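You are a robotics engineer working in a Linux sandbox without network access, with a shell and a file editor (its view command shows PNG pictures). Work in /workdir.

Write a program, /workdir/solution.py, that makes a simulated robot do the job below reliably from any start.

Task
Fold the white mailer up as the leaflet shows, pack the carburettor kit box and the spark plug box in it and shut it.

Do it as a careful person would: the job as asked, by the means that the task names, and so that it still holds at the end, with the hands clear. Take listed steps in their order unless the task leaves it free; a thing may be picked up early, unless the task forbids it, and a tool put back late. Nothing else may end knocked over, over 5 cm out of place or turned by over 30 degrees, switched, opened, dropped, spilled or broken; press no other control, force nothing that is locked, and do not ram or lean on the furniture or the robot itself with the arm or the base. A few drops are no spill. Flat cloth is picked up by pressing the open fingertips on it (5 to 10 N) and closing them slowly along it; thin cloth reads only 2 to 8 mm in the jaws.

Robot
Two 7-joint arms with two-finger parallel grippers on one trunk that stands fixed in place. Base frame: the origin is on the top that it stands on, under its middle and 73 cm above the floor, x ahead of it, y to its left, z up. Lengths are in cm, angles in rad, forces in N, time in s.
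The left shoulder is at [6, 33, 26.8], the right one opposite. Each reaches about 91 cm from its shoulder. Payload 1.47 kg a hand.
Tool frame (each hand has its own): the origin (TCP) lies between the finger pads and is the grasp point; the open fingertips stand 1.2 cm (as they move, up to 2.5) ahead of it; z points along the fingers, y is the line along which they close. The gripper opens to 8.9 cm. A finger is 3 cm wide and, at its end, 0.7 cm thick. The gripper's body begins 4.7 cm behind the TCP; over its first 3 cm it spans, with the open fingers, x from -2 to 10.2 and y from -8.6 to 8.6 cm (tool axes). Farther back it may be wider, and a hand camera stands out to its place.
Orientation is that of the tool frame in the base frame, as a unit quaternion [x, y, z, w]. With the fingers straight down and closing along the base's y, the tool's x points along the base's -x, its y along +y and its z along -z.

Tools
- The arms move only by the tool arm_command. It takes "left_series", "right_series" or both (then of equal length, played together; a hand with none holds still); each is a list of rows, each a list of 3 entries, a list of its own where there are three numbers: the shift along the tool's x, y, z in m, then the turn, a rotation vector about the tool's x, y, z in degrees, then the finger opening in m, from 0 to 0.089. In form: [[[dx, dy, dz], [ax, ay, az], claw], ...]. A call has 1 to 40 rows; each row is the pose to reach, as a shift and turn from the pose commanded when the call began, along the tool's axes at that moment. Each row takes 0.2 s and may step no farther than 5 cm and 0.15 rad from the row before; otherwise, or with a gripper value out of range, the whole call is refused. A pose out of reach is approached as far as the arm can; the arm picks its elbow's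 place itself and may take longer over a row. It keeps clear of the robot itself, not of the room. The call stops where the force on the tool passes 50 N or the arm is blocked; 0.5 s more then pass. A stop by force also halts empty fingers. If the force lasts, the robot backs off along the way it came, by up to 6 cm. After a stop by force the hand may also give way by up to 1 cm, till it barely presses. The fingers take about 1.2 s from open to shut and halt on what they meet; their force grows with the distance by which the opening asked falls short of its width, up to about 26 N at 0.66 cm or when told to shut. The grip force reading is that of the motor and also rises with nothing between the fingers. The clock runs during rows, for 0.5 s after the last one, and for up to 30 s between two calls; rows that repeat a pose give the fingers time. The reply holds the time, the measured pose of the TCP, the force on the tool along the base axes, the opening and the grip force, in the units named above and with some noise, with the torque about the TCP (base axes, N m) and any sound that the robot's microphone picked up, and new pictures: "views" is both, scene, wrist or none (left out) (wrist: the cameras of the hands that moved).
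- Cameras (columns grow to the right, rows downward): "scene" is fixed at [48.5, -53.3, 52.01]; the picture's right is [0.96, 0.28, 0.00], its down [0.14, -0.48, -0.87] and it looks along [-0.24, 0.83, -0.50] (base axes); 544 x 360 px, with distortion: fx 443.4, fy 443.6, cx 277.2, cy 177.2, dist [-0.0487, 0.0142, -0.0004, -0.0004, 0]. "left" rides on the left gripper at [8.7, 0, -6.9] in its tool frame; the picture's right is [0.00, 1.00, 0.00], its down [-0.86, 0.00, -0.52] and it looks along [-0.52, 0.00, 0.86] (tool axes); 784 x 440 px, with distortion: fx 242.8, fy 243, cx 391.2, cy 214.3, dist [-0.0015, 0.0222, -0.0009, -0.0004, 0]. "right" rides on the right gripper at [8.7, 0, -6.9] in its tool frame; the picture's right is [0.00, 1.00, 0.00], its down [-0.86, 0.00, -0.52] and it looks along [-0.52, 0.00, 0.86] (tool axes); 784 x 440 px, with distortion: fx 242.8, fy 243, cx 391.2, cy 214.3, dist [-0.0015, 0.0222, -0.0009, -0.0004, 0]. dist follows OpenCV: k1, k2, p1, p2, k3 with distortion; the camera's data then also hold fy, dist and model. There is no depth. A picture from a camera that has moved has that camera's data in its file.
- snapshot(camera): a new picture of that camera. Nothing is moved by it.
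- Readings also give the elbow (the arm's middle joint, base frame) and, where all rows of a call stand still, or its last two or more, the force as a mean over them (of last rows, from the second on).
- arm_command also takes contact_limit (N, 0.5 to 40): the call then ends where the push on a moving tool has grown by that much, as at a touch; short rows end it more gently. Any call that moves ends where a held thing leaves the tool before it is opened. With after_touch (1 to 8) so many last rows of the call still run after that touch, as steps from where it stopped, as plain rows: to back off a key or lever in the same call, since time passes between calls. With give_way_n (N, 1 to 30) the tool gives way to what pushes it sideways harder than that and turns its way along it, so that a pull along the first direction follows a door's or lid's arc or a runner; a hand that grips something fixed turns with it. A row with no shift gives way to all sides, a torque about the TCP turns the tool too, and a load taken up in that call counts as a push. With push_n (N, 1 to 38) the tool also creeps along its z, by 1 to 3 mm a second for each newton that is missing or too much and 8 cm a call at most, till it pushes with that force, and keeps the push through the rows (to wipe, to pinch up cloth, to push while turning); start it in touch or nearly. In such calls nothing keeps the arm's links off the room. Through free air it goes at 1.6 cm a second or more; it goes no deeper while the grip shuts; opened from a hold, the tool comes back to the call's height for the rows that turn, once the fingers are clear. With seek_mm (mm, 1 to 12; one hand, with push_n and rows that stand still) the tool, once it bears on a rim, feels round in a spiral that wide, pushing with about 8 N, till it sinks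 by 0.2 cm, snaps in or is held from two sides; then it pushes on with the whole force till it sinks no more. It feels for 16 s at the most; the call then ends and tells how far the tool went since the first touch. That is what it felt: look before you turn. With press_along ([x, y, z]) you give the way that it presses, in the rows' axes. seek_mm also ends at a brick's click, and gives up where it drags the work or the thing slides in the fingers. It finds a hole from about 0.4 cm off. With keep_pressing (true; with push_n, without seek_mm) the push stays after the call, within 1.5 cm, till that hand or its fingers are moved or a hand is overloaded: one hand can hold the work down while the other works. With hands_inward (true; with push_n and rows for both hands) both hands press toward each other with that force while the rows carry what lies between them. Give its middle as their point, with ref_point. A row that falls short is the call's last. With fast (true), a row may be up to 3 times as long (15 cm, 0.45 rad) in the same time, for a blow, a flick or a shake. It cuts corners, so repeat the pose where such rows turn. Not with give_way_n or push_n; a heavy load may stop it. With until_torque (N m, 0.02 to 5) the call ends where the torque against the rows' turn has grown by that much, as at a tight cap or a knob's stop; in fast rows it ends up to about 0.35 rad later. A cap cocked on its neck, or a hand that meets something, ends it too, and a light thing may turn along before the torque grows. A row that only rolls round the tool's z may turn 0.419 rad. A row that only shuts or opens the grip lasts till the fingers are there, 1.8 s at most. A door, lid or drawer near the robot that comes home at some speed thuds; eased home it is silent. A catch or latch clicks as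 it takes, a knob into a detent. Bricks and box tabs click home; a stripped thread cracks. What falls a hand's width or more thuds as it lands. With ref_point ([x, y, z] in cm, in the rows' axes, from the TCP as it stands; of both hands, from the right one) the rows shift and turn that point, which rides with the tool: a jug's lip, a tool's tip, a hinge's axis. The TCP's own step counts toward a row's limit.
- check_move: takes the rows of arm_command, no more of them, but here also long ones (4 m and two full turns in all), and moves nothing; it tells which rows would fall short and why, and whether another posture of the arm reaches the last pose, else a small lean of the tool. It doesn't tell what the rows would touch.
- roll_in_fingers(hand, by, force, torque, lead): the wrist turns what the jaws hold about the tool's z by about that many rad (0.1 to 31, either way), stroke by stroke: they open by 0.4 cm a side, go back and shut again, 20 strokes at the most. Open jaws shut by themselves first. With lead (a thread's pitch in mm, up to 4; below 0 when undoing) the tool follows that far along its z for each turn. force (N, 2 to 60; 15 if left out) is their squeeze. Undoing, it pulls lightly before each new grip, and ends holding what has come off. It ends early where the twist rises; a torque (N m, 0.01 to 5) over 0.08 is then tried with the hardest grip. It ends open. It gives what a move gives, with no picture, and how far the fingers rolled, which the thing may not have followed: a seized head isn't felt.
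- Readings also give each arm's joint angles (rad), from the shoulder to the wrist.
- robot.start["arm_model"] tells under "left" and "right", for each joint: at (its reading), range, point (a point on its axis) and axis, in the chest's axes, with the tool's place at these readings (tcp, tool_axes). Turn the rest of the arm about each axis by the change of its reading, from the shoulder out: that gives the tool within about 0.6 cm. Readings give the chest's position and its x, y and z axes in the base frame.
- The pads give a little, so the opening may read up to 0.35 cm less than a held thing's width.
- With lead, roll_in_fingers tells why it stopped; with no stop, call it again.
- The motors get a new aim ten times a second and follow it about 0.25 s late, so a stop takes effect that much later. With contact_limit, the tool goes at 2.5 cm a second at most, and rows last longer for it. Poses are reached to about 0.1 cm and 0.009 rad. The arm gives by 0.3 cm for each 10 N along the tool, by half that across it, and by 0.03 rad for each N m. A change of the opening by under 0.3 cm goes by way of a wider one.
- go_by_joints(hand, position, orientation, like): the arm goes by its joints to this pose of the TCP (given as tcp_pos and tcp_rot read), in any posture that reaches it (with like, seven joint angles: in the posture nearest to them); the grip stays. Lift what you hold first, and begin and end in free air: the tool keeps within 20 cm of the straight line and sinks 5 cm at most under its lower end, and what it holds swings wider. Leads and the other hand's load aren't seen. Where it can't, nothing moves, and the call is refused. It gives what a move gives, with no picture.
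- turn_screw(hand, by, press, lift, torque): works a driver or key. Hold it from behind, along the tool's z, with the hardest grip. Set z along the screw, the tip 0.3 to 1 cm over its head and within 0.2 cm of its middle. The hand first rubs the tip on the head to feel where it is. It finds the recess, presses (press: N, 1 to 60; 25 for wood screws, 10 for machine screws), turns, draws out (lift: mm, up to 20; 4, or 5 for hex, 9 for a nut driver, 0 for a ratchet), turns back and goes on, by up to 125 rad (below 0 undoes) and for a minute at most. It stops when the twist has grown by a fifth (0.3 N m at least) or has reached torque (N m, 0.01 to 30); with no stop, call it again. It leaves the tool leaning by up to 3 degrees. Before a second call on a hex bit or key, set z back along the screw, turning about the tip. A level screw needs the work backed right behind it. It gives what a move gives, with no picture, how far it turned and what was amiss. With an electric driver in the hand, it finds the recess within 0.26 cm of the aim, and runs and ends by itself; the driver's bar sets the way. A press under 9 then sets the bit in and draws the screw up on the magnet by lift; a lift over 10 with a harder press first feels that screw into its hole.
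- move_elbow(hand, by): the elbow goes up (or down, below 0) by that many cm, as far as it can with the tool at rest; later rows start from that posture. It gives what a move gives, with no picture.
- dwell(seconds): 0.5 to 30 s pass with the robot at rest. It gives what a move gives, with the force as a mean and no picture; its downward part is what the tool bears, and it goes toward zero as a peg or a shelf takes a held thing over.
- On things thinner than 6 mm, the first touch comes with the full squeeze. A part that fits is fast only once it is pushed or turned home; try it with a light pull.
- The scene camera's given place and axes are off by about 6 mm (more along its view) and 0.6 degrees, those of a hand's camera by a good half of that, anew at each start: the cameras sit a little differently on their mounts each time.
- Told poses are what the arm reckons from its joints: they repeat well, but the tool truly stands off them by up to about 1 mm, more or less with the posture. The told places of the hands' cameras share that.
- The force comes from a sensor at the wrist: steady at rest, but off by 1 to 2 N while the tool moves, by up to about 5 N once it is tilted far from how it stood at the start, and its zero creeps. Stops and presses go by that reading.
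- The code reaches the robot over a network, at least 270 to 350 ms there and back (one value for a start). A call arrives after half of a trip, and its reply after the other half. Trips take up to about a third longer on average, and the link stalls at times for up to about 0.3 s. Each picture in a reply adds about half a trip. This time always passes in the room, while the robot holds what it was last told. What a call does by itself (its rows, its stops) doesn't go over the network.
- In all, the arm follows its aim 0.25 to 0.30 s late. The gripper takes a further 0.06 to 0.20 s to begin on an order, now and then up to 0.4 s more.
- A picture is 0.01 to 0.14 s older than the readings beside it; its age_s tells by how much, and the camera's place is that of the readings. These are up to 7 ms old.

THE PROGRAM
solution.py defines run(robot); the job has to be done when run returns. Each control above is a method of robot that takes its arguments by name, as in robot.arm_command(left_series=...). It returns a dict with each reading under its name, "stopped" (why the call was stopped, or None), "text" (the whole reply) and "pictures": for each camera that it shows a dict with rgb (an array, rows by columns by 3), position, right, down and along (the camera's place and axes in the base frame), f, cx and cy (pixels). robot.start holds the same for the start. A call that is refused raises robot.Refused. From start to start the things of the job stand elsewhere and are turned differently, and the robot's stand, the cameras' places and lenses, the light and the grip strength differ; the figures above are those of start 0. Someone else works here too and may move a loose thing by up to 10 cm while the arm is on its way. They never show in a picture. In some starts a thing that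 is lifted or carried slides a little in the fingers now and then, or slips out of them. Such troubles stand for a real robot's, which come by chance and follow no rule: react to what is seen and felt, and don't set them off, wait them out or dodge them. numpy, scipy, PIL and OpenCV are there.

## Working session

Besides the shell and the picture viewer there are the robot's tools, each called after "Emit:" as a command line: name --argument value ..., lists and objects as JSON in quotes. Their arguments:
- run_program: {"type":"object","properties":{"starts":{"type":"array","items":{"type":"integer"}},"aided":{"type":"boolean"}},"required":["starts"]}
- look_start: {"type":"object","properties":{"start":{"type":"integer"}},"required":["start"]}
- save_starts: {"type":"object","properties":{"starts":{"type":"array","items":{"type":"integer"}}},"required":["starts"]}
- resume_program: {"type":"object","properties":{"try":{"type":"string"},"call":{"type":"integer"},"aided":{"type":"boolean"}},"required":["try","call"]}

Start 0 reads:
t: 0.0
left_tcp_pos: [6.87, 73.0, 34.28]
left_tcp_rot: [0.001, 1.0, 0.001, 0.0]
left_contact_force: [0.0, 0.0, 0.0]
left_ft_torque: [0.0, 0.0, 0.0]
left_opening: 8.88
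left_finger_force: 0.2
left_joint angles: [-1.515, -0.265, -0.03, 1.988, -0.007, 1.419, 1.599]
left_elbow: [5.71, 30.41, 56.51]
right_tcp_pos: [46.26, 2.21, 31.97]
right_tcp_rot: [0.001, 1.0, 0.0, 0.0]
right_contact_force: [0.0, 0.0, 0.0]
right_ft_torque: [0.0, 0.0, 0.0]
right_opening: 8.88
right_finger_force: 0.0
right_joint angles: [0.595, 0.195, 0.141, 1.538, -0.028, 1.408, -2.403]
right_elbow: [14.48, -26.31, 54.49]
chest position: [0.01, -0.01, 26.8]
chest axes: [[1.0, -0.0002, 0.0], [0.0002, 1.0, 0.0], [0.0, 0.0, 1.0]]
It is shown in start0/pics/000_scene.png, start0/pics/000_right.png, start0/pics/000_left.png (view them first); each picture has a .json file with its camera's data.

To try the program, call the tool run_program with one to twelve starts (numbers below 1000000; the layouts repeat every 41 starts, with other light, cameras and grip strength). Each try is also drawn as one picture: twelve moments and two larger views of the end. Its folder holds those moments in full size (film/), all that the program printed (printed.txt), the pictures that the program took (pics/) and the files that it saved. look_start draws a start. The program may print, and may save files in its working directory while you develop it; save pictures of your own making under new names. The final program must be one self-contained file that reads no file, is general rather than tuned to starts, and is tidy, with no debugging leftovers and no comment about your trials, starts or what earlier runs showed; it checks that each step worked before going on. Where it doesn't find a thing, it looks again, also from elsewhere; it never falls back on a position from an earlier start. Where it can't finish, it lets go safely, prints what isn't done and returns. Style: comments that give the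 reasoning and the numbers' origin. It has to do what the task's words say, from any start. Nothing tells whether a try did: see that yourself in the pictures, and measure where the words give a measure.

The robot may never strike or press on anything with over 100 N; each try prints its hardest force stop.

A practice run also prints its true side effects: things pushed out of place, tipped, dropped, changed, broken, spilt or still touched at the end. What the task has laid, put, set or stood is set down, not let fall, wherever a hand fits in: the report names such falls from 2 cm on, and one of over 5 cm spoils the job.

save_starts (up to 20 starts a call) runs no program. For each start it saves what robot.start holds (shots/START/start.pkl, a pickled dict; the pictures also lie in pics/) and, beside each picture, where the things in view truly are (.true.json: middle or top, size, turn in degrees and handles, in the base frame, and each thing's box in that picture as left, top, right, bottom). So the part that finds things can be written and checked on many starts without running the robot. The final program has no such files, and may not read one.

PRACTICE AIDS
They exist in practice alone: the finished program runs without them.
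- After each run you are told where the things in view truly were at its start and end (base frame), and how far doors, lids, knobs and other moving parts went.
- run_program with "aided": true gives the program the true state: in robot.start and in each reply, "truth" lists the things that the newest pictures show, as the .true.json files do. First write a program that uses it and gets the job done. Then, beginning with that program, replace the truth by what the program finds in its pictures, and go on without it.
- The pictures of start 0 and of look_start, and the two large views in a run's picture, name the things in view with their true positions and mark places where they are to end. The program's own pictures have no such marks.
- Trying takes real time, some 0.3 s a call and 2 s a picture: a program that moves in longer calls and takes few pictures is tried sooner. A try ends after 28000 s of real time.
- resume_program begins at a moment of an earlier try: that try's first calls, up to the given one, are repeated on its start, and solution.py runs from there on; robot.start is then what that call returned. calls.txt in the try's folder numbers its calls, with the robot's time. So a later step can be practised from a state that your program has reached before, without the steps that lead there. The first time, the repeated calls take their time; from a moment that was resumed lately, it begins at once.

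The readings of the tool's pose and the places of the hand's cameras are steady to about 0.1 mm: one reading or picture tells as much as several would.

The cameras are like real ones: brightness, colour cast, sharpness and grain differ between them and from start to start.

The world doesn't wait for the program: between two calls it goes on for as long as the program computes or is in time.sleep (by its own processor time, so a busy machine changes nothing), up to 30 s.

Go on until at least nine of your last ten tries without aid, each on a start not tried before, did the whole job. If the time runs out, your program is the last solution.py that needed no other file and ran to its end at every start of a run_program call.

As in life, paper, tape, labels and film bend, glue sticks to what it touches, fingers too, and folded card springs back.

```bash
cd /workdir && ls -laR . | head -50 && cat start0/pics/*.json
```

```text
.:
total 16
drwxr-xr-x  4 agent agent 4096 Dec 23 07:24 .
drwxr-xr-x 22 root  root  4096 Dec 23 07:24 ..
drwxr-xr-x  2 agent agent 4096 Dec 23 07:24 pics
drwxr-xr-x  3 agent agent 4096 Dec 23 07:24 start0

./pics:
total 8
drwxr-xr-x 2 agent agent 4096 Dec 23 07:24 .
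drwxr-xr-x 4 agent agent 4096 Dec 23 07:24 ..

./start0:
total 12
drwxr-xr-x 3 agent agent 4096 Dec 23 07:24 .
drwxr-xr-x 4 agent agent 4096 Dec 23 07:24 ..
drwxr-xr-x 2 agent agent 4096 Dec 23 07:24 pics

./start0/pics:
total 1124
drwxr-xr-x 2 agent agent   4096 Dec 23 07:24 .
drwxr-xr-x 3 agent agent   4096 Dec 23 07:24 ..
-rw-r--r-- 1 agent agent    273 Jan  1  1970 000_left.json
-rw-r--r-- 1 agent agent 429802 Jan  1  1970 000_left.png
-rw-r--r-- 1 agent agent    273 Jan  1  1970 000_right.json
-rw-r--r-- 1 agent agent 408658 Jan  1  1970 000_right.png
-rw-r--r-- 1 agent agent    273 Jan  1  1970 000_scene.json
-rw-r--r-- 1 agent agent 287296 Jan  1  1970 000_scene.png
{"position": [-1.69, 72.93, 41.25], "right": [0.001, 1.0, -0.0004], "down": [0.8566, -0.0007, 0.5159], "along": [0.5159, -0.0009, -0.8566], "f": 242.8, "cx": 391.2, "cy": 214.3, "fy": 243.0, "dist": [-0.0015, 0.0222, -0.0009, -0.0004, 0], "model": "radial", "age_s": 0.132}{"position": [37.51, 2.22, 38.92], "right": [0.0009, 1.0, -0.0012], "down": [0.8563, -0.0002, 0.5165], "along": [0.5165, -0.0014, -0.8563], "f": 242.8, "cx": 391.2, "cy": 214.3, "fy": 243.0, "dist": [-0.0015, 0.0222, -0.0009, -0.0004, 0], "model": "radial", "age_s": 0.114}{"position": [48.5, -53.3, 52.01], "right": [0.9597, 0.2812, 0.0], "down": [0.1397, -0.4767, -0.8679], "along": [-0.2441, 0.8329, -0.4967], "f": 443.4, "cx": 277.2, "cy": 177.2, "fy": 443.6, "dist": [-0.0487, 0.0142, -0.0004, -0.0004, 0], "model": "radial", "age_s": 0.119}
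```

View /workdir/start0/pics/000_scene.png

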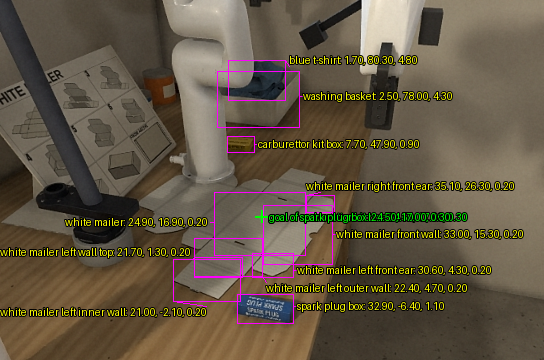

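View /workdir/start0/pics/000_right.png

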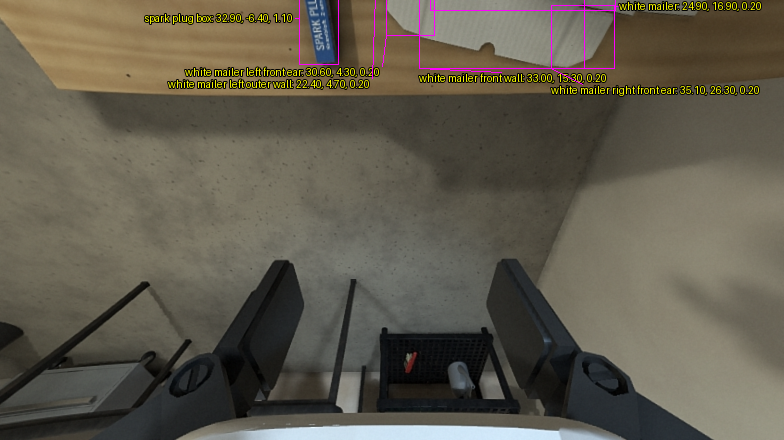

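View /workdir/start0/pics/000_left.png

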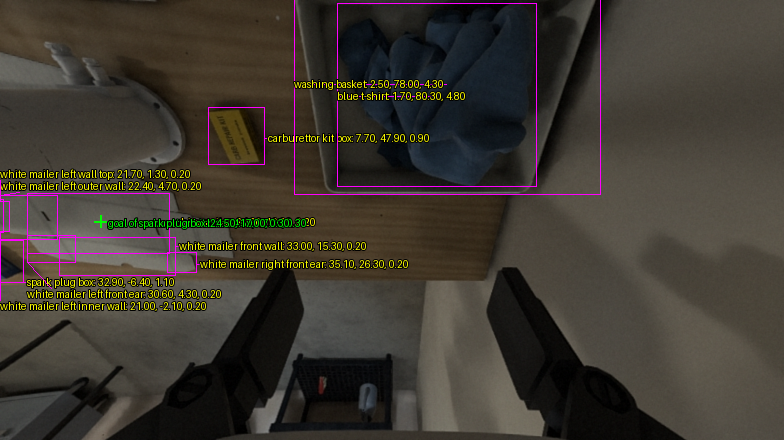

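Emit:
save_starts --starts '[0,1,2,3,4,5,6,7,8,9,10,11,12,13,14,15,16,17,18,19]'

```text
shots/0: start.pkl, pics/000_scene.true.json, pics/000_right.true.json, pics/000_left.true.json
shots/1: start.pkl, pics/000_scene.true.json, pics/000_right.true.json, pics/000_left.true.json
shots/2: start.pkl, pics/000_scene.true.json, pics/000_right.true.json, pics/000_left.true.json
shots/3: start.pkl, pics/000_scene.true.json, pics/000_right.true.json, pics/000_left.true.json
shots/4: start.pkl, pics/000_scene.true.json, pics/000_right.true.json, pics/000_left.true.json
shots/5: start.pkl, pics/000_scene.true.json, pics/000_right.true.json, pics/000_left.true.json
shots/6: start.pkl, pics/000_scene.true.json, pics/000_right.true.json, pics/000_left.true.json
shots/7: start.pkl, pics/000_scene.true.json, pics/000_right.true.json, pics/000_left.true.json
shots/8: start.pkl, pics/000_scene.true.json, pics/000_right.true.json, pics/000_left.true.json
shots/9: start.pkl, pics/000_scene.true.json, pics/000_right.true.json, pics/000_left.true.json
shots/10: start.pkl, pics/000_scene.true.json, pics/000_right.true.json, pics/000_left.true.json
shots/11: start.pkl, pics/000_scene.true.json, pics/000_right.true.json, pics/000_left.true.json
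shots/12: start.pkl, pics/000_scene.true.json, pics/000_right.true.json, pics/000_left.true.json
shots/13: start.pkl, pics/000_scene.true.json, pics/000_right.true.json, pics/000_left.true.json
shots/14: start.pkl, pics/000_scene.true.json, pics/000_right.true.json, pics/000_left.true.json
shots/15: start.pkl, pics/000_scene.true.json, pics/000_right.true.json, pics/000_left.true.json
shots/16: start.pkl, pics/000_scene.true.json, pics/000_right.true.json, pics/000_left.true.json
shots/17: start.pkl, pics/000_scene.true.json, pics/000_right.true.json, pics/000_left.true.json
shots/18: start.pkl, pics/000_scene.true.json, pics/000_right.true.json, pics/000_left.true.json
shots/19: start.pkl, pics/000_scene.true.json, pics/000_right.true.json, pics/000_left.true.json
```

```bash
cd /workdir && nproc && free -g && python3 -c "import sys,cv2,scipy,numpy;print(sys.version,cv2.__version__,scipy.__version__,numpy.__version__)"; pip list 2>/dev/null | head -60
```

```text
2
               total        used        free      shared  buff/cache   available
Mem:               3           0           3           0           0           3
Swap:              0           0           0
3.13.15 (main, Aug  5 2026, 12:25:43) [GCC 15.3.0] 4.12.0 1.16.1 2.3.5
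```

Emit:
save_starts --starts '[20,21,22,23,24,25,26,27,28,29]'

```text
shots/20: start.pkl, pics/000_scene.true.json, pics/000_right.true.json, pics/000_left.true.json
shots/21: start.pkl, pics/000_scene.true.json, pics/000_right.true.json, pics/000_left.true.json
shots/22: start.pkl, pics/000_scene.true.json, pics/000_right.true.json, pics/000_left.true.json
shots/23: start.pkl, pics/000_scene.true.json, pics/000_right.true.json, pics/000_left.true.json
shots/24: start.pkl, pics/000_scene.true.json, pics/000_right.true.json, pics/000_left.true.json
shots/25: start.pkl, pics/000_scene.true.json, pics/000_right.true.json, pics/000_left.true.json
shots/26: start.pkl, pics/000_scene.true.json, pics/000_right.true.json, pics/000_left.true.json
shots/27: start.pkl, pics/000_scene.true.json, pics/000_right.true.json, pics/000_left.true.json
shots/28: start.pkl, pics/000_scene.true.json, pics/000_right.true.json, pics/000_left.true.json
shots/29: start.pkl, pics/000_scene.true.json, pics/000_right.true.json, pics/000_left.true.json
```

```bash
cd /workdir && ls -R shots/0 && cat shots/0/pics/000_scene.true.json && python3 -c "
import pickle
s=pickle.load(open('shots/0/start.pkl','rb'))
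for k,v in s.items():
    if k!='pictures': print(k, v)
print(s['pictures']['scene'].keys())
"
```

```text
shots/0:
pics
start.pkl

shots/0/pics:
000_left.json
000_left.png
000_left.true.json
000_right.json
000_right.png
000_right.true.json
000_scene.json
000_scene.png
000_scene.true.json
{"time_s": 0.0, "things": [{"name": "white mailer", "centre": [24.9, 16.9, 0.2], "size": [18.6, 10.3, 0.3], "yaw": 79.0, "tilt": 0, "foot_top_z": [0.0, 0.3], "box": [214, 192, 305, 255]}, {"name": "carburettor kit box", "centre": [7.7, 47.9, 0.9], "size": [8.0, 4.8, 1.8], "yaw": -175.0, "tilt": 0, "foot_top_z": [0.0, 1.8], "box": [227, 136, 254, 152]}, {"name": "white mailer inside", "top": [24.5, 17.0, 0.3], "size": [14.2, 7.6], "yaw": 79.0}, {"name": "spark plug box", "centre": [32.9, -6.4, 1.1], "size": [8.2, 2.4, 2.1], "yaw": -177.0, "tilt": 0, "foot_top_z": [0.0, 2.1], "box": [237, 294, 293, 323]}, {"name": "blue t-shirt", "centre": [1.7, 80.3, 4.8], "corners": [[10.2, 70.2, 0.6], [8.1, 87.8, 6.5], [-7.3, 87.4, 0.7], [-4.7, 65.5, 1.1]], "top_z": 14.8, "own_corners": [[-7.7, 79.4, 0.8], [2.8, 82.2, 0.6], [-6.3, 67.4, 1.6], [-5.2, 86.2, 0.5]], "lies_open": 0.12, "neck": [12.7, 77.0, 0.9], "box": [228, 60, 285, 100]}, {"name": "washing basket", "centre": [2.5, 78.0, 4.3], "size": [30.0, 23.0, 8.5], "yaw": 90.0, "tilt": 0, "foot_top_z": [0.0, 8.5], "box": [217, 71, 299, 127]}, {"name": "white mailer left front ear", "centre": [30.6, 4.3, 0.2], "handles": [[29.9, 2.7, 0.2]], "moves": "turns", "axis": [-0.98, 0.2, 0.0], "pivot": [31.3, 6.5, 0.2], "now": -0.0, "shut_open": [90.0, 0.0], "box": [252, 253, 293, 277]}, {"name": "white mailer front wall", "centre": [33.0, 15.3, 0.2], "moves": "turns", "axis": [-0.2, -0.98, 0.0], "pivot": [29.9, 15.9, 0.2], "now": 0.0, "shut_open": [90.0, 0.0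], "box": [263, 205, 332, 264]}, {"name": "white mailer left outer wall", "centre": [22.4, 4.7, 0.2], "moves": "turns", "axis": [-0.98, 0.2, 0.0], "pivot": [23.0, 7.8, 0.2], "now": -0.0, "shut_open": [90.0, 0.0], "box": [194, 238, 262, 276]}, {"name": "white mailer left wall top", "centre": [21.7, 1.3, 0.2], "moves": "turns", "axis": [-0.98, 0.2, 0.0], "pivot": [21.8, 1.6, 0.2], "now": -0.0, "shut_open": [90.0, 0.0], "box": [194, 257, 242, 277]}, {"name": "white mailer left inner wall", "centre": [21.0, -2.1, 0.2], "handles": [[20.5, -4.3, 0.2]], "moves": "turns", "axis": [-0.98, 0.2, 0.0], "pivot": [21.6, 1.0, 0.2], "now": -0.0, "shut_open": [90.0, 0.0], "box": [173, 259, 240, 301]}, {"name": "white mailer right front ear", "centre": [35.1, 26.3, 0.2], "handles": [[35.1, 28.1, 0.2]], "moves": "turns", "axis": [0.98, -0.2, 0.0], "pivot": [34.9, 24.1, 0.2], "now": -0.0, "shut_open": [90.0, 0.0], "box": [306, 195, 334, 212]}]}stopped None
text t: 0.0
left_tcp_pos: [6.87, 73.0, 34.28]
left_tcp_rot: [0.001, 1.0, 0.001, 0.0]
left_contact_force: [0.0, 0.0, 0.0]
left_ft_torque: [0.0, 0.0, 0.0]
left_opening: 8.88
left_finger_force: 0.2
left_joint angles: [-1.515, -0.265, -0.03, 1.988, -0.007, 1.419, 1.599]
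left_elbow: [5.71, 30.41, 56.51]
right_tcp_pos: [46.26, 2.21, 31.97]
right_tcp_rot: [0.001, 1.0, 0.0, 0.0]
right_contact_force: [0.0, 0.0, 0.0]
right_ft_torque: [0.0, 0.0, 0.0]
right_opening: 8.88
right_finger_force: 0.0
right_joint angles: [0.595, 0.195, 0.141, 1.538, -0.028, 1.408, -2.403]
right_elbow: [14.48, -26.31, 54.49]
chest position: [0.01, -0.01, 26.8]
chest axes: [[1.0, -0.0002, 0.0], [0.0002, 1.0, 0.0], [0.0, 0.0, 1.0]]
t 0.0
left_tcp_pos [6.87, 73.0, 34.28]
left_tcp_rot [0.001, 1.0, 0.001, 0.0]
left_contact_force [0.0, 0.0, 0.0]
left_ft_torque [0.0, 0.0, 0.0]
left_opening 8.88
left_finger_force 0.2
left_joint angles [-1.515, -0.265, -0.03, 1.988, -0.007, 1.419, 1.599]
left_elbow [5.71, 30.41, 56.51]
right_tcp_pos [46.26, 2.21, 31.97]
right_tcp_rot [0.001, 1.0, 0.0, 0.0]
right_contact_force [0.0, 0.0, 0.0]
right_ft_torque [0.0, 0.0, 0.0]
right_opening 8.88
right_finger_force 0.0
right_joint angles [0.595, 0.195, 0.141, 1.538, -0.028, 1.408, -2.403]
right_elbow [14.48, -26.31, 54.49]
chest position [0.01, -0.01, 26.8]
chest axes [[1.0, -0.0002, 0.0], [0.0002, 1.0, 0.0], [0.0, 0.0, 1.0]]
arm_model {'left': {'at': [-1.51564, -0.26546, -0.0295, 1.98741, -0.00785, 1.41843, 1.59802], 'range': [[-3.05433, 3.05433], [-2.02458, 2.05949], [-3.05433, 3.05433], [-0.05236, 3.15905], [-3.05433, 3.05433], [-1.65806, 3.10669], [-3.05433, 3.05433]], 'point': [[6.0, 33.0, 0.0], [6.0, 33.0, 0.0], [5.58, 25.33, 28.28], [5.7, 30.39, 29.65], [6.62, 65.41, 32.15], [6.62, 65.41, 32.15], [6.83, 73.01, 22.46]], 'axis': [[0.0, 0.0, -1.0], [-0.9985, 0.0552, 0.0], [0.0145, 0.2619, -0.965], [-0.9996, 0.0268, -0.0077], [-0.0277, -0.9882, 0.1507], [-0.9996, 0.028, 0.0], [0.0, -0.001, 1.0]], 'slides': [False, False, False, False, False, False, False], 'tcp': [6.83, 73.03, 7.48], 'tool_axes':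 [[-1.0, 0.0008, 0.0], [0.0008, 1.0, 0.001], [0.0, 0.001, -1.0]]}, 'right': {'at': [0.59516, 0.19618, 0.14085, 1.53833, -0.02793, 1.40866, -2.40297], 'range': [[-3.05433, 3.05433], [-2.02458, 2.05949], [-3.05433, 3.05433], [-0.05236, 3.15905], [-3.05433, 3.05433], [-1.65806, 3.10669], [-3.05433, 3.05433]], 'point': [[6.0, -33.0, 0.0], [6.0, -33.0, 0.0], [10.73, -29.8, 28.74], [14.54, -26.33, 27.73], [40.62, -2.91, 29.86], [40.62, -2.91, 29.86], [46.24, 2.2, 20.17]], 'axis': [[0.0, 0.0, 1.0], [-0.5606, 0.8281, 0.0], [0.1614, 0.1093, 0.9808], [-0.6691, 0.7427, 0.0274], [0.7303, 0.6639, -0.1609], [-0.6727, 0.7399, -0.0001], [0.0005, 0.0002, -1.0]], 'slides': [False, False, False, False, False, False, False], 'tcp': [46.25, 2.21, 5.19], 'tool_axes': [[-1.0, 0.0008, -0.0005], [0.0008, 1.0, 0.0002], [0.0005, 0.0002, -1.0]]}}
dict_keys(['position', 'right', 'down', 'along', 'f', 'cx', 'cy', 'fy', 'dist', 'model', 'age_s', 'rgb'])
```

```bash
cd /workdir && python3 -c "
import pickle,json,glob
for i in range(30):
    s=pickle.load(open(f'shots/{i}/start.pkl','rb'))
    T={}
    for c in ['scene','right','left']:
        for t in json.load(open(f'shots/{i}/pics/000_{c}.true.json'))['things']:
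            T[t['name']]=t
    print(i,'L',s['left_tcp_pos'],'R',s['right_tcp_pos'],'chest',s['chest position'], 'cam',s['pictures']['scene']['position'])
    for n,t in T.items():
        if 'size' in t and 'inside' not in n: print('     ',n,t.get('centre'),t['size'],t['yaw'])
    print('     ',[n for n in T if 'size' not in T[n]])
"
python3 -c "
import cv2,numpy as np
ims=[cv2.imread(f'/workdir/shots/{i}/pics/000_scene.png') for i in range(12)]
cv2.imwrite('/workdir/pics/m0.png',np.vstack([np.hstack(ims[i*3:i*3+3]) for i in range(4)]))
"
```

```text
0 L [6.87, 73.0, 34.28] R [46.26, 2.21, 31.97] chest [0.01, -0.01, 26.8] cam [ 48.5  -53.3   52.01]
      white mailer [24.9, 16.9, 0.2] [18.6, 10.3, 0.3] 79.0
      carburettor kit box [7.7, 47.9, 0.9] [8.0, 4.8, 1.8] -175.0
      spark plug box [32.9, -6.4, 1.1] [8.2, 2.4, 2.1] -177.0
      washing basket [2.5, 78.0, 4.3] [30.0, 23.0, 8.5] 90.0
      ['blue t-shirt', 'white mailer left front ear', 'white mailer front wall', 'white mailer left outer wall', 'white mailer left wall top', 'white mailer left inner wall', 'white mailer right front ear']
1 L [37.05, 27.78, 31.1] R [49.84, -10.96, 24.84] chest [0.01, 0.0, 26.8] cam [ 36.14  16.54 104.53]
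      white mailer [26.4, 7.4, 0.2] [18.6, 10.3, 0.3] 118.0
      carburettor kit box [23.2, 38.8, 0.9] [8.0, 4.8, 1.8] -95.0
      spark plug box [24.5, -28.0, 1.1] [8.2, 2.4, 2.1] 97.0
      ['white mailer left inner wall', 'white mailer left front ear', 'white mailer left wall top', 'white mailer left outer wall', 'white mailer right front ear', 'white mailer front wall', 'white mailer left back ear', 'white mailer right outer wall', 'white mailer right wall top', 'white mailer right inner wall', 'white mailer left lid wing', 'white mailer right back ear']
2 L [34.68, 18.18, 34.26] R [42.86, -17.42, 26.78] chest [-0.02, -0.0, 26.8] cam [ 60.31 -73.02  64.61]
      white mailer [26.8, 2.5, 0.2] [18.6, 10.3, 0.3] 100.0
      carburettor kit box [21.4, 33.0, 0.9] [8.0, 4.8, 1.8] -119.0
      spark plug box [29.9, -39.1, 1.1] [8.2, 2.4, 2.1] 143.0
      ['white mailer left front ear', 'white mailer left inner wall', 'white mailer left wall top', 'white mailer left outer wall', 'white mailer right front ear', 'white mailer front wall', 'white mailer left back ear', 'white mailer right outer wall', 'white mailer right wall top', 'white mailer right inner wall', 'white mailer right back ear', 'white mailer back wall']
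3 L [9.25, 62.2, 23.79] R [52.67, -2.3, 30.86] chest [-0.01, -0.0, 26.8] cam [ 71.99 -45.56  69.  ]
      white mailer [20.8, 11.8, 0.2] [18.6, 10.3, 0.3] 103.0
      carburettor kit box [29.2, 39.2, 0.9] [8.0, 4.8, 1.8] -174.0
      spark plug box [18.9, -26.7, 1.1] [8.2, 2.4, 2.1] 57.0
      washing basket [2.5, 58.0, 4.3] [30.0, 23.0, 8.5] 90.0
      hand cleaner tin [-31.0, 56.0, 5.0] [10.0, 10.0, 10.0] 90.0
      ['blue t-shirt', 'white mailer left front ear', 'white mailer right inner wall', 'white mailer left inner wall', 'white mailer left wall top', 'white mailer front wall', 'white mailer left outer wall', 'white mailer right wall top']
4 L [7.22, 62.29, 31.61] R [46.23, 0.55, 30.35] chest [-0.0, -0.01, 26.8] cam [ 47.63 -52.48  64.99]
      white mailer [28.1, 12.8, 0.2] [18.6, 10.3, 0.3] 70.0
      carburettor kit box [25.9, 45.0, 0.9] [8.0, 4.8, 1.8] 24.0
      spark plug box [19.9, -16.5, 1.1] [8.2, 2.4, 2.1] 101.0
      washing basket [2.5, 63.0, 4.3] [30.0, 23.0, 8.5] 90.0
      ['blue t-shirt', 'white mailer front wall', 'white mailer left front ear', 'white mailer right front ear', 'white mailer left outer wall', 'white mailer left wall top', 'white mailer left inner wall', 'white mailer right outer wall', 'white mailer right wall top', 'white mailer left back ear', 'white mailer back wall']
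5 L [6.8, 73.04, 30.69] R [46.2, 2.7, 27.21] chest [-0.02, 0.0, 26.8] cam [ 84.16 -34.14  64.77]
      white mailer [27.7, 17.8, 0.2] [18.6, 10.3, 0.3] 76.0
      carburettor kit box [29.2, 47.1, 0.9] [8.0, 4.8, 1.8] 120.0
      spark plug box [15.5, -20.2, 1.1] [8.2, 2.4, 2.1] 139.0
      washing basket [2.5, 68.0, 4.3] [30.0, 23.0, 8.5] 90.0
      ['blue t-shirt', 'white mailer left front ear', 'white mailer front wall', 'white mailer left outer wall', 'white mailer left wall top', 'white mailer left inner wall', 'white mailer right front ear', 'white mailer left back ear', 'white mailer right outer wall', 'white mailer back wall', 'white mailer right wall top']
6 L [38.38, 7.84, 29.72] R [39.31, -24.32, 29.69] chest [-0.0, -0.0, 26.79] cam [  89.61 -116.31  115.6 ]
      white mailer [15.7, -2.4, 0.2] [18.6, 10.3, 0.3] 89.0
      carburettor kit box [17.2, 30.4, 0.9] [8.0, 4.8, 1.8] -77.0
      spark plug box [22.5, -37.8, 1.1] [8.2, 2.4, 2.1] 66.0
      ['white mailer right front ear', 'white mailer front wall', 'white mailer left front ear', 'white mailer right outer wall', 'white mailer right wall top', 'white mailer right inner wall', 'white mailer left inner wall', 'white mailer left wall top', 'white mailer left outer wall', 'white mailer right back ear', 'white mailer back wall', 'white mailer left back ear']
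7 L [6.88, 73.04, 31.65] R [46.24, 1.26, 29.61] chest [0.01, 0.0, 26.79] cam [ 142.57 -212.81  116.25]
      white mailer [21.2, 17.7, 0.2] [18.6, 10.3, 0.3] 113.0
      carburettor kit box [6.0, 47.3, 0.9] [8.0, 4.8, 1.8] 47.0
      spark plug box [27.4, -18.7, 1.1] [8.2, 2.4, 2.1] 45.0
      washing basket [2.5, 78.0, 4.3] [30.0, 23.0, 8.5] 90.0
      ['blue t-shirt', 'white mailer left front ear', 'white mailer left inner wall', 'white mailer left wall top', 'white mailer left outer wall', 'white mailer front wall', 'white mailer left back ear']
8 L [6.86, 73.06, 27.95] R [38.78, 5.63, 31.34] chest [0.01, -0.01, 26.82] cam [ 64.75  15.08 140.5 ]
      white mailer [22.2, 23.9, 0.2] [18.6, 10.3, 0.3] 71.0
      carburettor kit box [15.0, 54.4, 0.9] [8.0, 4.8, 1.8] -94.0
      spark plug box [26.9, -7.5, 1.1] [8.2, 2.4, 2.1] 40.0
      washing basket [2.5, 78.0, 4.3] [30.0, 23.0, 8.5] 90.0
      hand cleaner tin [-31.0, 76.0, 5.0] [10.0, 10.0, 10.0] 90.0
      ['blue t-shirt', 'white mailer left front ear', 'white mailer front wall', 'white mailer left outer wall', 'white mailer left wall top', 'white mailer left inner wall', 'white mailer right front ear', 'white mailer left back ear', 'white mailer right lid wing', 'white mailer back wall']
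9 L [36.7, 28.23, 33.29] R [50.12, 1.53, 29.93] chest [0.01, 0.01, 26.77] cam [ 94.1  -65.04  76.92]
      white mailer [25.4, 5.2, 0.2] [18.6, 10.3, 0.3] 100.0
      carburettor kit box [25.2, 39.4, 0.9] [8.0, 4.8, 1.8] 109.0
      spark plug box [7.0, -17.6, 1.1] [8.2, 2.4, 2.1] 77.0
      ['white mailer left front ear', 'white mailer front wall', 'white mailer right front ear', 'white mailer right inner wall', 'white mailer right wall top', 'white mailer right outer wall', 'white mailer left outer wall', 'white mailer left wall top', 'white mailer left inner wall', 'white mailer right back ear', 'white mailer left back ear', 'white mailer back wall']
10 L [35.3, 16.94, 33.69] R [44.25, -13.48, 24.65] chest [-0.01, 0.01, 26.81] cam [-23.1   37.88  89.3 ]
      white mailer [14.8, -1.2, 0.2] [18.6, 10.3, 0.3] -80.0
      carburettor kit box [21.2, -31.5, 0.9] [8.0, 4.8, 1.8] 37.0
      spark plug box [23.3, 43.3, 1.1] [8.2, 2.4, 2.1] 4.0
      leaflet [51.9, 5.0, 13.3] [42.0, 19.3, 26.5] -85.0
      grease tin [67.0, -39.0, 3.1] [8.4, 8.4, 6.2] -90.0
      ['white mailer right lid wing', 'white mailer tuck flap', 'white mailer right back ear', 'white mailer lid', 'white mailer left lid wing', 'white mailer back wall', 'white mailer right wall top', 'white mailer right inner wall', 'white mailer right outer wall', 'white mailer left back ear']
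11 L [6.86, 73.06, 32.71] R [45.54, 8.19, 30.46] chest [0.02, -0.0, 26.81] cam [  76.59 -118.19   77.17]
      white mailer [21.6, 22.6, 0.2] [18.6, 10.3, 0.3] 117.0
      carburettor kit box [14.1, 57.1, 0.9] [8.0, 4.8, 1.8] -40.0
      spark plug box [15.2, -14.6, 1.1] [8.2, 2.4, 2.1] -175.0
      washing basket [2.5, 78.0, 4.3] [30.0, 23.0, 8.5] 90.0
      ['blue t-shirt', 'white mailer left front ear', 'white mailer left inner wall', 'white mailer left wall top', 'white mailer left outer wall', 'white mailer front wall', 'white mailer left back ear', 'white mailer back wall']
12 L [41.37, 20.76, 25.39] R [37.75, -10.49, 30.81] chest [0.01, -0.01, 26.81] cam [ 47.82 -46.47  85.33]
      white mailer [25.7, 4.9, 0.2] [18.6, 10.3, 0.3] 93.0
      carburettor kit box [25.3, 32.6, 0.9] [8.0, 4.8, 1.8] -18.0
      spark plug box [17.1, -28.6, 1.1] [8.2, 2.4, 2.1] -62.0
      ['white mailer right front ear', 'white mailer right wall top', 'white mailer right outer wall', 'white mailer right inner wall', 'white mailer front wall', 'white mailer left front ear', 'white mailer left wall top', 'white mailer left inner wall', 'white mailer left outer wall', 'white mailer right back ear', 'white mailer left back ear', 'white mailer back wall']
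13 L [38.41, 25.78, 33.08] R [37.19, -12.47, 31.06] chest [-0.01, -0.01, 26.81] cam [ 55.97 -53.82  67.14]
      white mailer [30.9, 1.8, 0.2] [18.6, 10.3, 0.3] 87.0
      carburettor kit box [17.1, 23.5, 0.9] [8.0, 4.8, 1.8] 7.0
      spark plug box [11.0, -16.7, 1.1] [8.2, 2.4, 2.1] 167.0
      ['white mailer left front ear', 'white mailer left outer wall', 'white mailer left wall top', 'white mailer left inner wall', 'white mailer front wall', 'white mailer right inner wall', 'white mailer left back ear', 'white mailer right wall top', 'white mailer right front ear', 'white mailer right outer wall', 'white mailer back wall', 'white mailer right back ear']
14 L [6.81, 73.04, 29.5] R [46.23, 2.33, 32.6] chest [0.01, 0.0, 26.8] cam [ 57.17  30.67 101.14]
      white mailer [28.6, 19.9, 0.2] [18.6, 10.3, 0.3] 74.0
      carburettor kit box [4.6, 50.0, 0.9] [8.0, 4.8, 1.8] -151.0
      spark plug box [18.5, -9.6, 1.1] [8.2, 2.4, 2.1] 7.0
      washing basket [2.5, 78.0, 4.3] [30.0, 23.0, 8.5] 90.0
      ['blue t-shirt', 'white mailer left front ear', 'white mailer front wall', 'white mailer left outer wall', 'white mailer left wall top', 'white mailer left inner wall', 'white mailer right front ear', 'white mailer left back ear']
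15 L [38.67, 25.39, 34.29] R [38.67, -6.16, 29.85] chest [-0.01, 0.01, 26.8] cam [ 72.   -55.75  62.7 ]
      white mailer [30.8, 9.9, 0.2] [18.6, 10.3, 0.3] 103.0
      carburettor kit box [22.7, 38.0, 0.9] [8.0, 4.8, 1.8] -117.0
      spark plug box [20.2, -34.0, 1.1] [8.2, 2.4, 2.1] 32.0
      ['white mailer left wall top', 'white mailer left inner wall', 'white mailer left outer wall', 'white mailer left front ear', 'white mailer left back ear', 'white mailer right front ear', 'white mailer front wall', 'white mailer right outer wall', 'white mailer right wall top', 'white mailer right inner wall', 'white mailer back wall', 'white mailer left lid wing']
16 L [6.58, 62.4, 27.21] R [38.39, 7.47, 30.29] chest [0.02, -0.01, 26.79] cam [ 53.59 -57.09  74.1 ]
      white mailer [14.6, 13.4, 0.2] [18.6, 10.3, 0.3] 119.0
      carburettor kit box [22.3, 45.8, 0.9] [8.0, 4.8, 1.8] -9.0
      spark plug box [22.4, -25.6, 1.1] [8.2, 2.4, 2.1] -13.0
      washing basket [-2.5, 63.0, 4.3] [30.0, 23.0, 8.5] 90.0
      ['blue t-shirt', 'white mailer left front ear', 'white mailer left wall top', 'white mailer left inner wall', 'white mailer left outer wall', 'white mailer front wall', 'white mailer left back ear', 'white mailer right inner wall', 'white mailer right front ear', 'white mailer back wall', 'white mailer right wall top']
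17 L [42.44, 24.59, 25.72] R [44.16, -13.83, 27.86] chest [-0.01, 0.01, 26.79] cam [ 54.73  27.2  100.23]
      white mailer [26.6, -1.1, 0.2] [18.6, 10.3, 0.3] 62.0
      carburettor kit box [31.4, 37.6, 0.9] [8.0, 4.8, 1.8] -19.0
      spark plug box [32.5, -24.4, 1.1] [8.2, 2.4, 2.1] 121.0
      ['white mailer right inner wall', 'white mailer right wall top', 'white mailer front wall', 'white mailer right outer wall', 'white mailer left front ear', 'white mailer right front ear', 'white mailer right back ear', 'white mailer left outer wall', 'white mailer right lid wing', 'white mailer left wall top', 'white mailer left inner wall', 'white mailer back wall']
18 L [7.84, 62.33, 33.73] R [46.06, 4.79, 27.45] chest [0.0, 0.0, 26.78] cam [ 33.73  -8.37 103.71]
      white mailer [25.1, 11.5, 0.2] [18.6, 10.3, 0.3] 105.0
      carburettor kit box [23.4, 39.9, 0.9] [8.0, 4.8, 1.8] 114.0
      washing basket [-2.5, 63.0, 4.3] [30.0, 23.0, 8.5] 90.0
      ['white mailer left front ear', 'blue t-shirt', 'white mailer front wall', 'white mailer left outer wall', 'white mailer left wall top', 'white mailer left inner wall', 'white mailer right front ear', 'white mailer left back ear', 'white mailer back wall', 'white mailer right outer wall', 'white mailer right wall top', 'white mailer left lid wing']
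19 L [38.73, 25.34, 31.54] R [44.62, -12.23, 28.4] chest [-0.0, 0.02, 26.8] cam [ 37.89  10.19 106.01]
      white mailer [20.1, 5.8, 0.2] [18.6, 10.3, 0.3] 69.0
      carburettor kit box [18.9, 30.2, 0.9] [8.0, 4.8, 1.8] 46.0
      spark plug box [21.3, -26.2, 1.1] [8.2, 2.4, 2.1] 42.0
      ['white mailer right inner wall', 'white mailer right wall top', 'white mailer right front ear', 'white mailer right outer wall', 'white mailer left front ear', 'white mailer front wall', 'white mailer right back ear', 'white mailer left outer wall', 'white mailer left wall top', 'white mailer left inner wall', 'white mailer right lid wing', 'white mailer back wall']
20 L [34.41, 44.57, 34.24] R [46.29, 0.97, 28.17] chest [0.01, -0.01, 26.79] cam [ 42.22 -66.7   55.41]
      white mailer [21.0, 15.8, 0.2] [18.6, 10.3, 0.3] 100.0
      carburettor kit box [31.6, 56.8, 0.9] [8.0, 4.8, 1.8] -19.0
      spark plug box [6.4, -18.6, 1.1] [8.2, 2.4, 2.1] -138.0
      ['white mailer left front ear', 'white mailer left inner wall', 'white mailer left wall top', 'white mailer left outer wall', 'white mailer front wall', 'white mailer right front ear', 'white mailer right inner wall', 'white mailer right wall top', 'white mailer right outer wall', 'white mailer left back ear']
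21 L [9.56, 62.16, 30.81] R [46.19, 1.76, 29.5] chest [0.01, 0.0, 26.81] cam [76.87 55.57 79.02]
      white mailer [21.6, 7.7, 0.2] [18.6, 10.3, 0.3] 111.0
      carburettor kit box [22.8, 40.3, 0.9] [8.0, 4.8, 1.8] -17.0
      spark plug box [12.3, -21.6, 1.1] [8.2, 2.4, 2.1] 116.0
      washing basket [-2.5, 63.0, 4.3] [30.0, 23.0, 8.5] 90.0
      ['blue t-shirt', 'white mailer left front ear', 'white mailer front wall', 'white mailer left wall top', 'white mailer left outer wall', 'white mailer left inner wall', 'white mailer right front ear', 'white mailer left back ear', 'white mailer back wall', 'white mailer right outer wall']
22 L [6.83, 73.05, 34.24] R [38.73, 5.84, 33.23] chest [-0.0, -0.01, 26.82] cam [ 46.23  -0.42 142.22]
      white mailer [22.2, 12.2, 0.2] [18.6, 10.3, 0.3] 86.0
      carburettor kit box [14.5, 49.8, 0.9] [8.0, 4.8, 1.8] 30.0
      washing basket [-2.5, 73.0, 4.3] [30.0, 23.0, 8.5] 90.0
      ['blue t-shirt', 'white mailer front wall', 'white mailer left front ear', 'white mailer left outer wall', 'white mailer right front ear', 'white mailer left wall top', 'white mailer left inner wall', 'white mailer right outer wall', 'white mailer back wall', 'white mailer left back ear', 'white mailer right wall top', 'white mailer right inner wall']
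23 L [18.61, 71.03, 24.73] R [46.04, 4.71, 26.62] chest [0.01, -0.01, 26.8] cam [-58.49 -25.28  31.73]
      white mailer [9.6, 15.1, 0.2] [18.6, 10.3, 0.3] -82.0
      carburettor kit box [26.8, -1.5, 0.9] [8.0, 4.8, 1.8] 13.0
      spark plug box [6.2, 65.6, 1.1] [8.2, 2.4, 2.1] 146.0
      leaflet [52.3, 22.4, 13.3] [42.0, 19.3, 26.5] -99.0
      grease tin [67.0, -19.0, 3.1] [8.4, 8.4, 6.2] -90.0
      blue tray [29.5, 104.0, 1.8] [31.0, 31.0, 3.5] -90.0
      ['white mailer tuck flap', 'white mailer right lid wing', 'white mailer lid', 'white mailer right back ear', 'white mailer back wall', 'white mailer left lid wing', 'white mailer right wall top', 'white mailer right outer wall', 'white mailer right inner wall']
24 L [6.83, 73.04, 30.83] R [46.29, 0.27, 30.63] chest [0.0, 0.0, 26.8] cam [ 39.66 -58.    65.82]
      white mailer [23.2, 19.5, 0.2] [18.6, 10.3, 0.3] 55.0
      carburettor kit box [24.8, 44.7, 0.9] [8.0, 4.8, 1.8] -118.0
      spark plug box [9.5, -20.4, 1.1] [8.2, 2.4, 2.1] -119.0
      washing basket [2.5, 68.0, 4.3] [30.0, 23.0, 8.5] 90.0
      ['blue t-shirt', 'white mailer front wall', 'white mailer left front ear', 'white mailer right front ear', 'white mailer left outer wall', 'white mailer left wall top']
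25 L [6.92, 73.04, 33.13] R [38.67, 6.09, 33.33] chest [-0.0, 0.0, 26.8] cam [ 73.45 -28.47 114.71]
      white mailer [22.6, 16.9, 0.2] [18.6, 10.3, 0.3] 121.0
      carburettor kit box [17.9, 48.4, 0.9] [8.0, 4.8, 1.8] -163.0
      spark plug box [22.9, -9.1, 1.1] [8.2, 2.4, 2.1] 17.0
      washing basket [-2.5, 73.0, 4.3] [30.0, 23.0, 8.5] 90.0
      ['blue t-shirt', 'white mailer left front ear', 'white mailer left wall top', 'white mailer left inner wall', 'white mailer left outer wall', 'white mailer front wall', 'white mailer left back ear', 'white mailer back wall', 'white mailer left lid wing', 'white mailer right front ear', 'white mailer lid']
26 L [6.85, 73.09, 34.21] R [38.57, 6.89, 33.11] chest [0.0, 0.01, 26.82] cam [ 70.55 -77.14  89.45]
      white mailer [26.2, 21.4, 0.2] [18.6, 10.3, 0.3] 64.0
      carburettor kit box [15.9, 46.2, 0.9] [8.0, 4.8, 1.8] 65.0
      spark plug box [17.4, -20.9, 1.1] [8.2, 2.4, 2.1] -52.0
      washing basket [2.5, 68.0, 4.3] [30.0, 23.0, 8.5] 90.0
      ['blue t-shirt', 'white mailer left front ear', 'white mailer front wall', 'white mailer left outer wall', 'white mailer left wall top', 'white mailer left inner wall', 'white mailer right front ear', 'white mailer left back ear', 'white mailer right outer wall', 'white mailer back wall', 'white mailer right wall top']
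27 L [38.51, 25.68, 33.21] R [39.06, -3.01, 31.0] chest [-0.01, -0.01, 26.81] cam [ 70.75 -42.54  70.9 ]
      white mailer [25.7, 6.8, 0.2] [18.6, 10.3, 0.3] 129.0
      carburettor kit box [19.9, 34.6, 0.9] [8.0, 4.8, 1.8] -5.0
      spark plug box [16.3, -26.8, 1.1] [8.2, 2.4, 2.1] -57.0
      ['white mailer left wall top', 'white mailer left inner wall', 'white mailer left outer wall', 'white mailer left front ear', 'white mailer left back ear', 'white mailer front wall', 'white mailer right front ear', 'white mailer back wall', 'white mailer left lid wing', 'white mailer right outer wall', 'white mailer lid', 'white mailer right wall top']
28 L [39.98, 33.44, 32.46] R [45.94, -5.66, 23.86] chest [-0.0, -0.0, 26.8] cam [ 55.21 -58.32  59.72]
      white mailer [20.3, 9.1, 0.2] [18.6, 10.3, 0.3] 122.0
      carburettor kit box [23.8, 29.7, 0.9] [8.0, 4.8, 1.8] -94.0
      spark plug box [19.9, -21.5, 1.1] [8.2, 2.4, 2.1] 35.0
      ['white mailer left inner wall', 'white mailer left front ear', 'white mailer left wall top', 'white mailer left outer wall', 'white mailer front wall', 'white mailer left back ear', 'white mailer right front ear', 'white mailer left lid wing', 'white mailer back wall', 'white mailer right outer wall', 'white mailer right wall top', 'white mailer right inner wall']
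29 L [42.64, 18.14, 28.67] R [41.76, -19.94, 27.26] chest [0.01, 0.0, 26.8] cam [ 46.53 -66.66  63.14]
      white mailer [19.4, -3.2, 0.2] [18.6, 10.3, 0.3] 91.0
      carburettor kit box [29.0, 36.7, 0.9] [8.0, 4.8, 1.8] -117.0
      spark plug box [34.1, -21.1, 1.1] [8.2, 2.4, 2.1] 41.0
      ['white mailer left front ear', 'white mailer right front ear', 'white mailer front wall', 'white mailer left wall top', 'white mailer left inner wall', 'white mailer left outer wall', 'white mailer right inner wall', 'white mailer right wall top', 'white mailer right outer wall', 'white mailer left back ear', 'white mailer right back ear', 'white mailer back wall']
```

View /workdir/pics/m0.png

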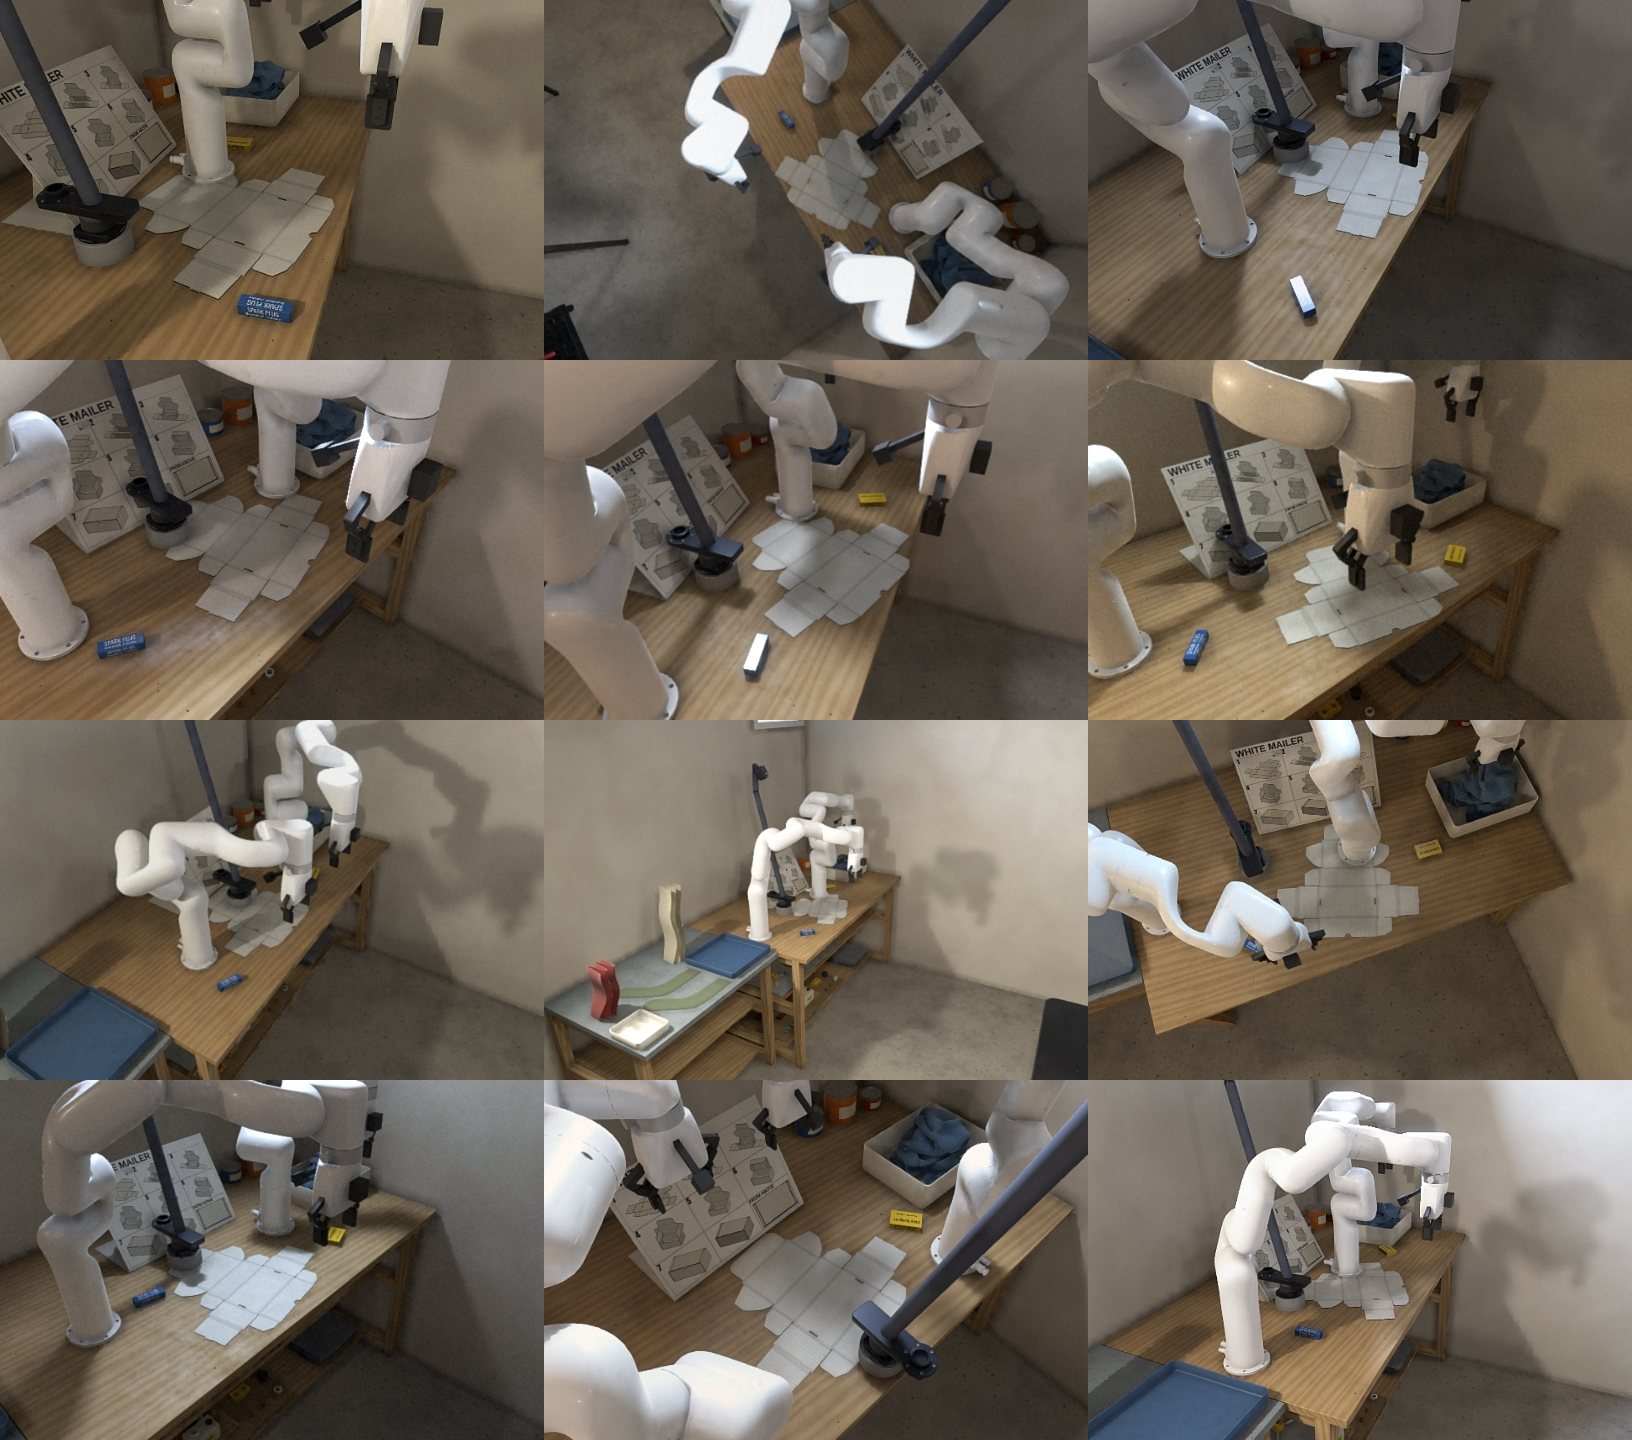

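Emit:
save_starts --starts '[30,31,32,33,34,35,36,37,38,39,40]'

```text
shots/30: start.pkl, pics/000_scene.true.json, pics/000_right.true.json, pics/000_left.true.json
shots/31: start.pkl, pics/000_scene.true.json, pics/000_right.true.json, pics/000_left.true.json
shots/32: start.pkl, pics/000_scene.true.json, pics/000_right.true.json, pics/000_left.true.json
shots/33: start.pkl, pics/000_scene.true.json, pics/000_right.true.json, pics/000_left.true.json
shots/34: start.pkl, pics/000_scene.true.json, pics/000_right.true.json, pics/000_left.true.json
shots/35: start.pkl, pics/000_scene.true.json, pics/000_right.true.json, pics/000_left.true.json
shots/36: start.pkl, pics/000_scene.true.json, pics/000_right.true.json, pics/000_left.true.json
shots/37: start.pkl, pics/000_scene.true.json, pics/000_right.true.json, pics/000_left.true.json
shots/38: start.pkl, pics/000_scene.true.json, pics/000_right.true.json, pics/000_left.true.json
shots/39: start.pkl, pics/000_scene.true.json, pics/000_right.true.json, pics/000_left.true.json
shots/40: start.pkl, pics/000_scene.true.json, pics/000_right.true.json, pics/000_left.true.json
```

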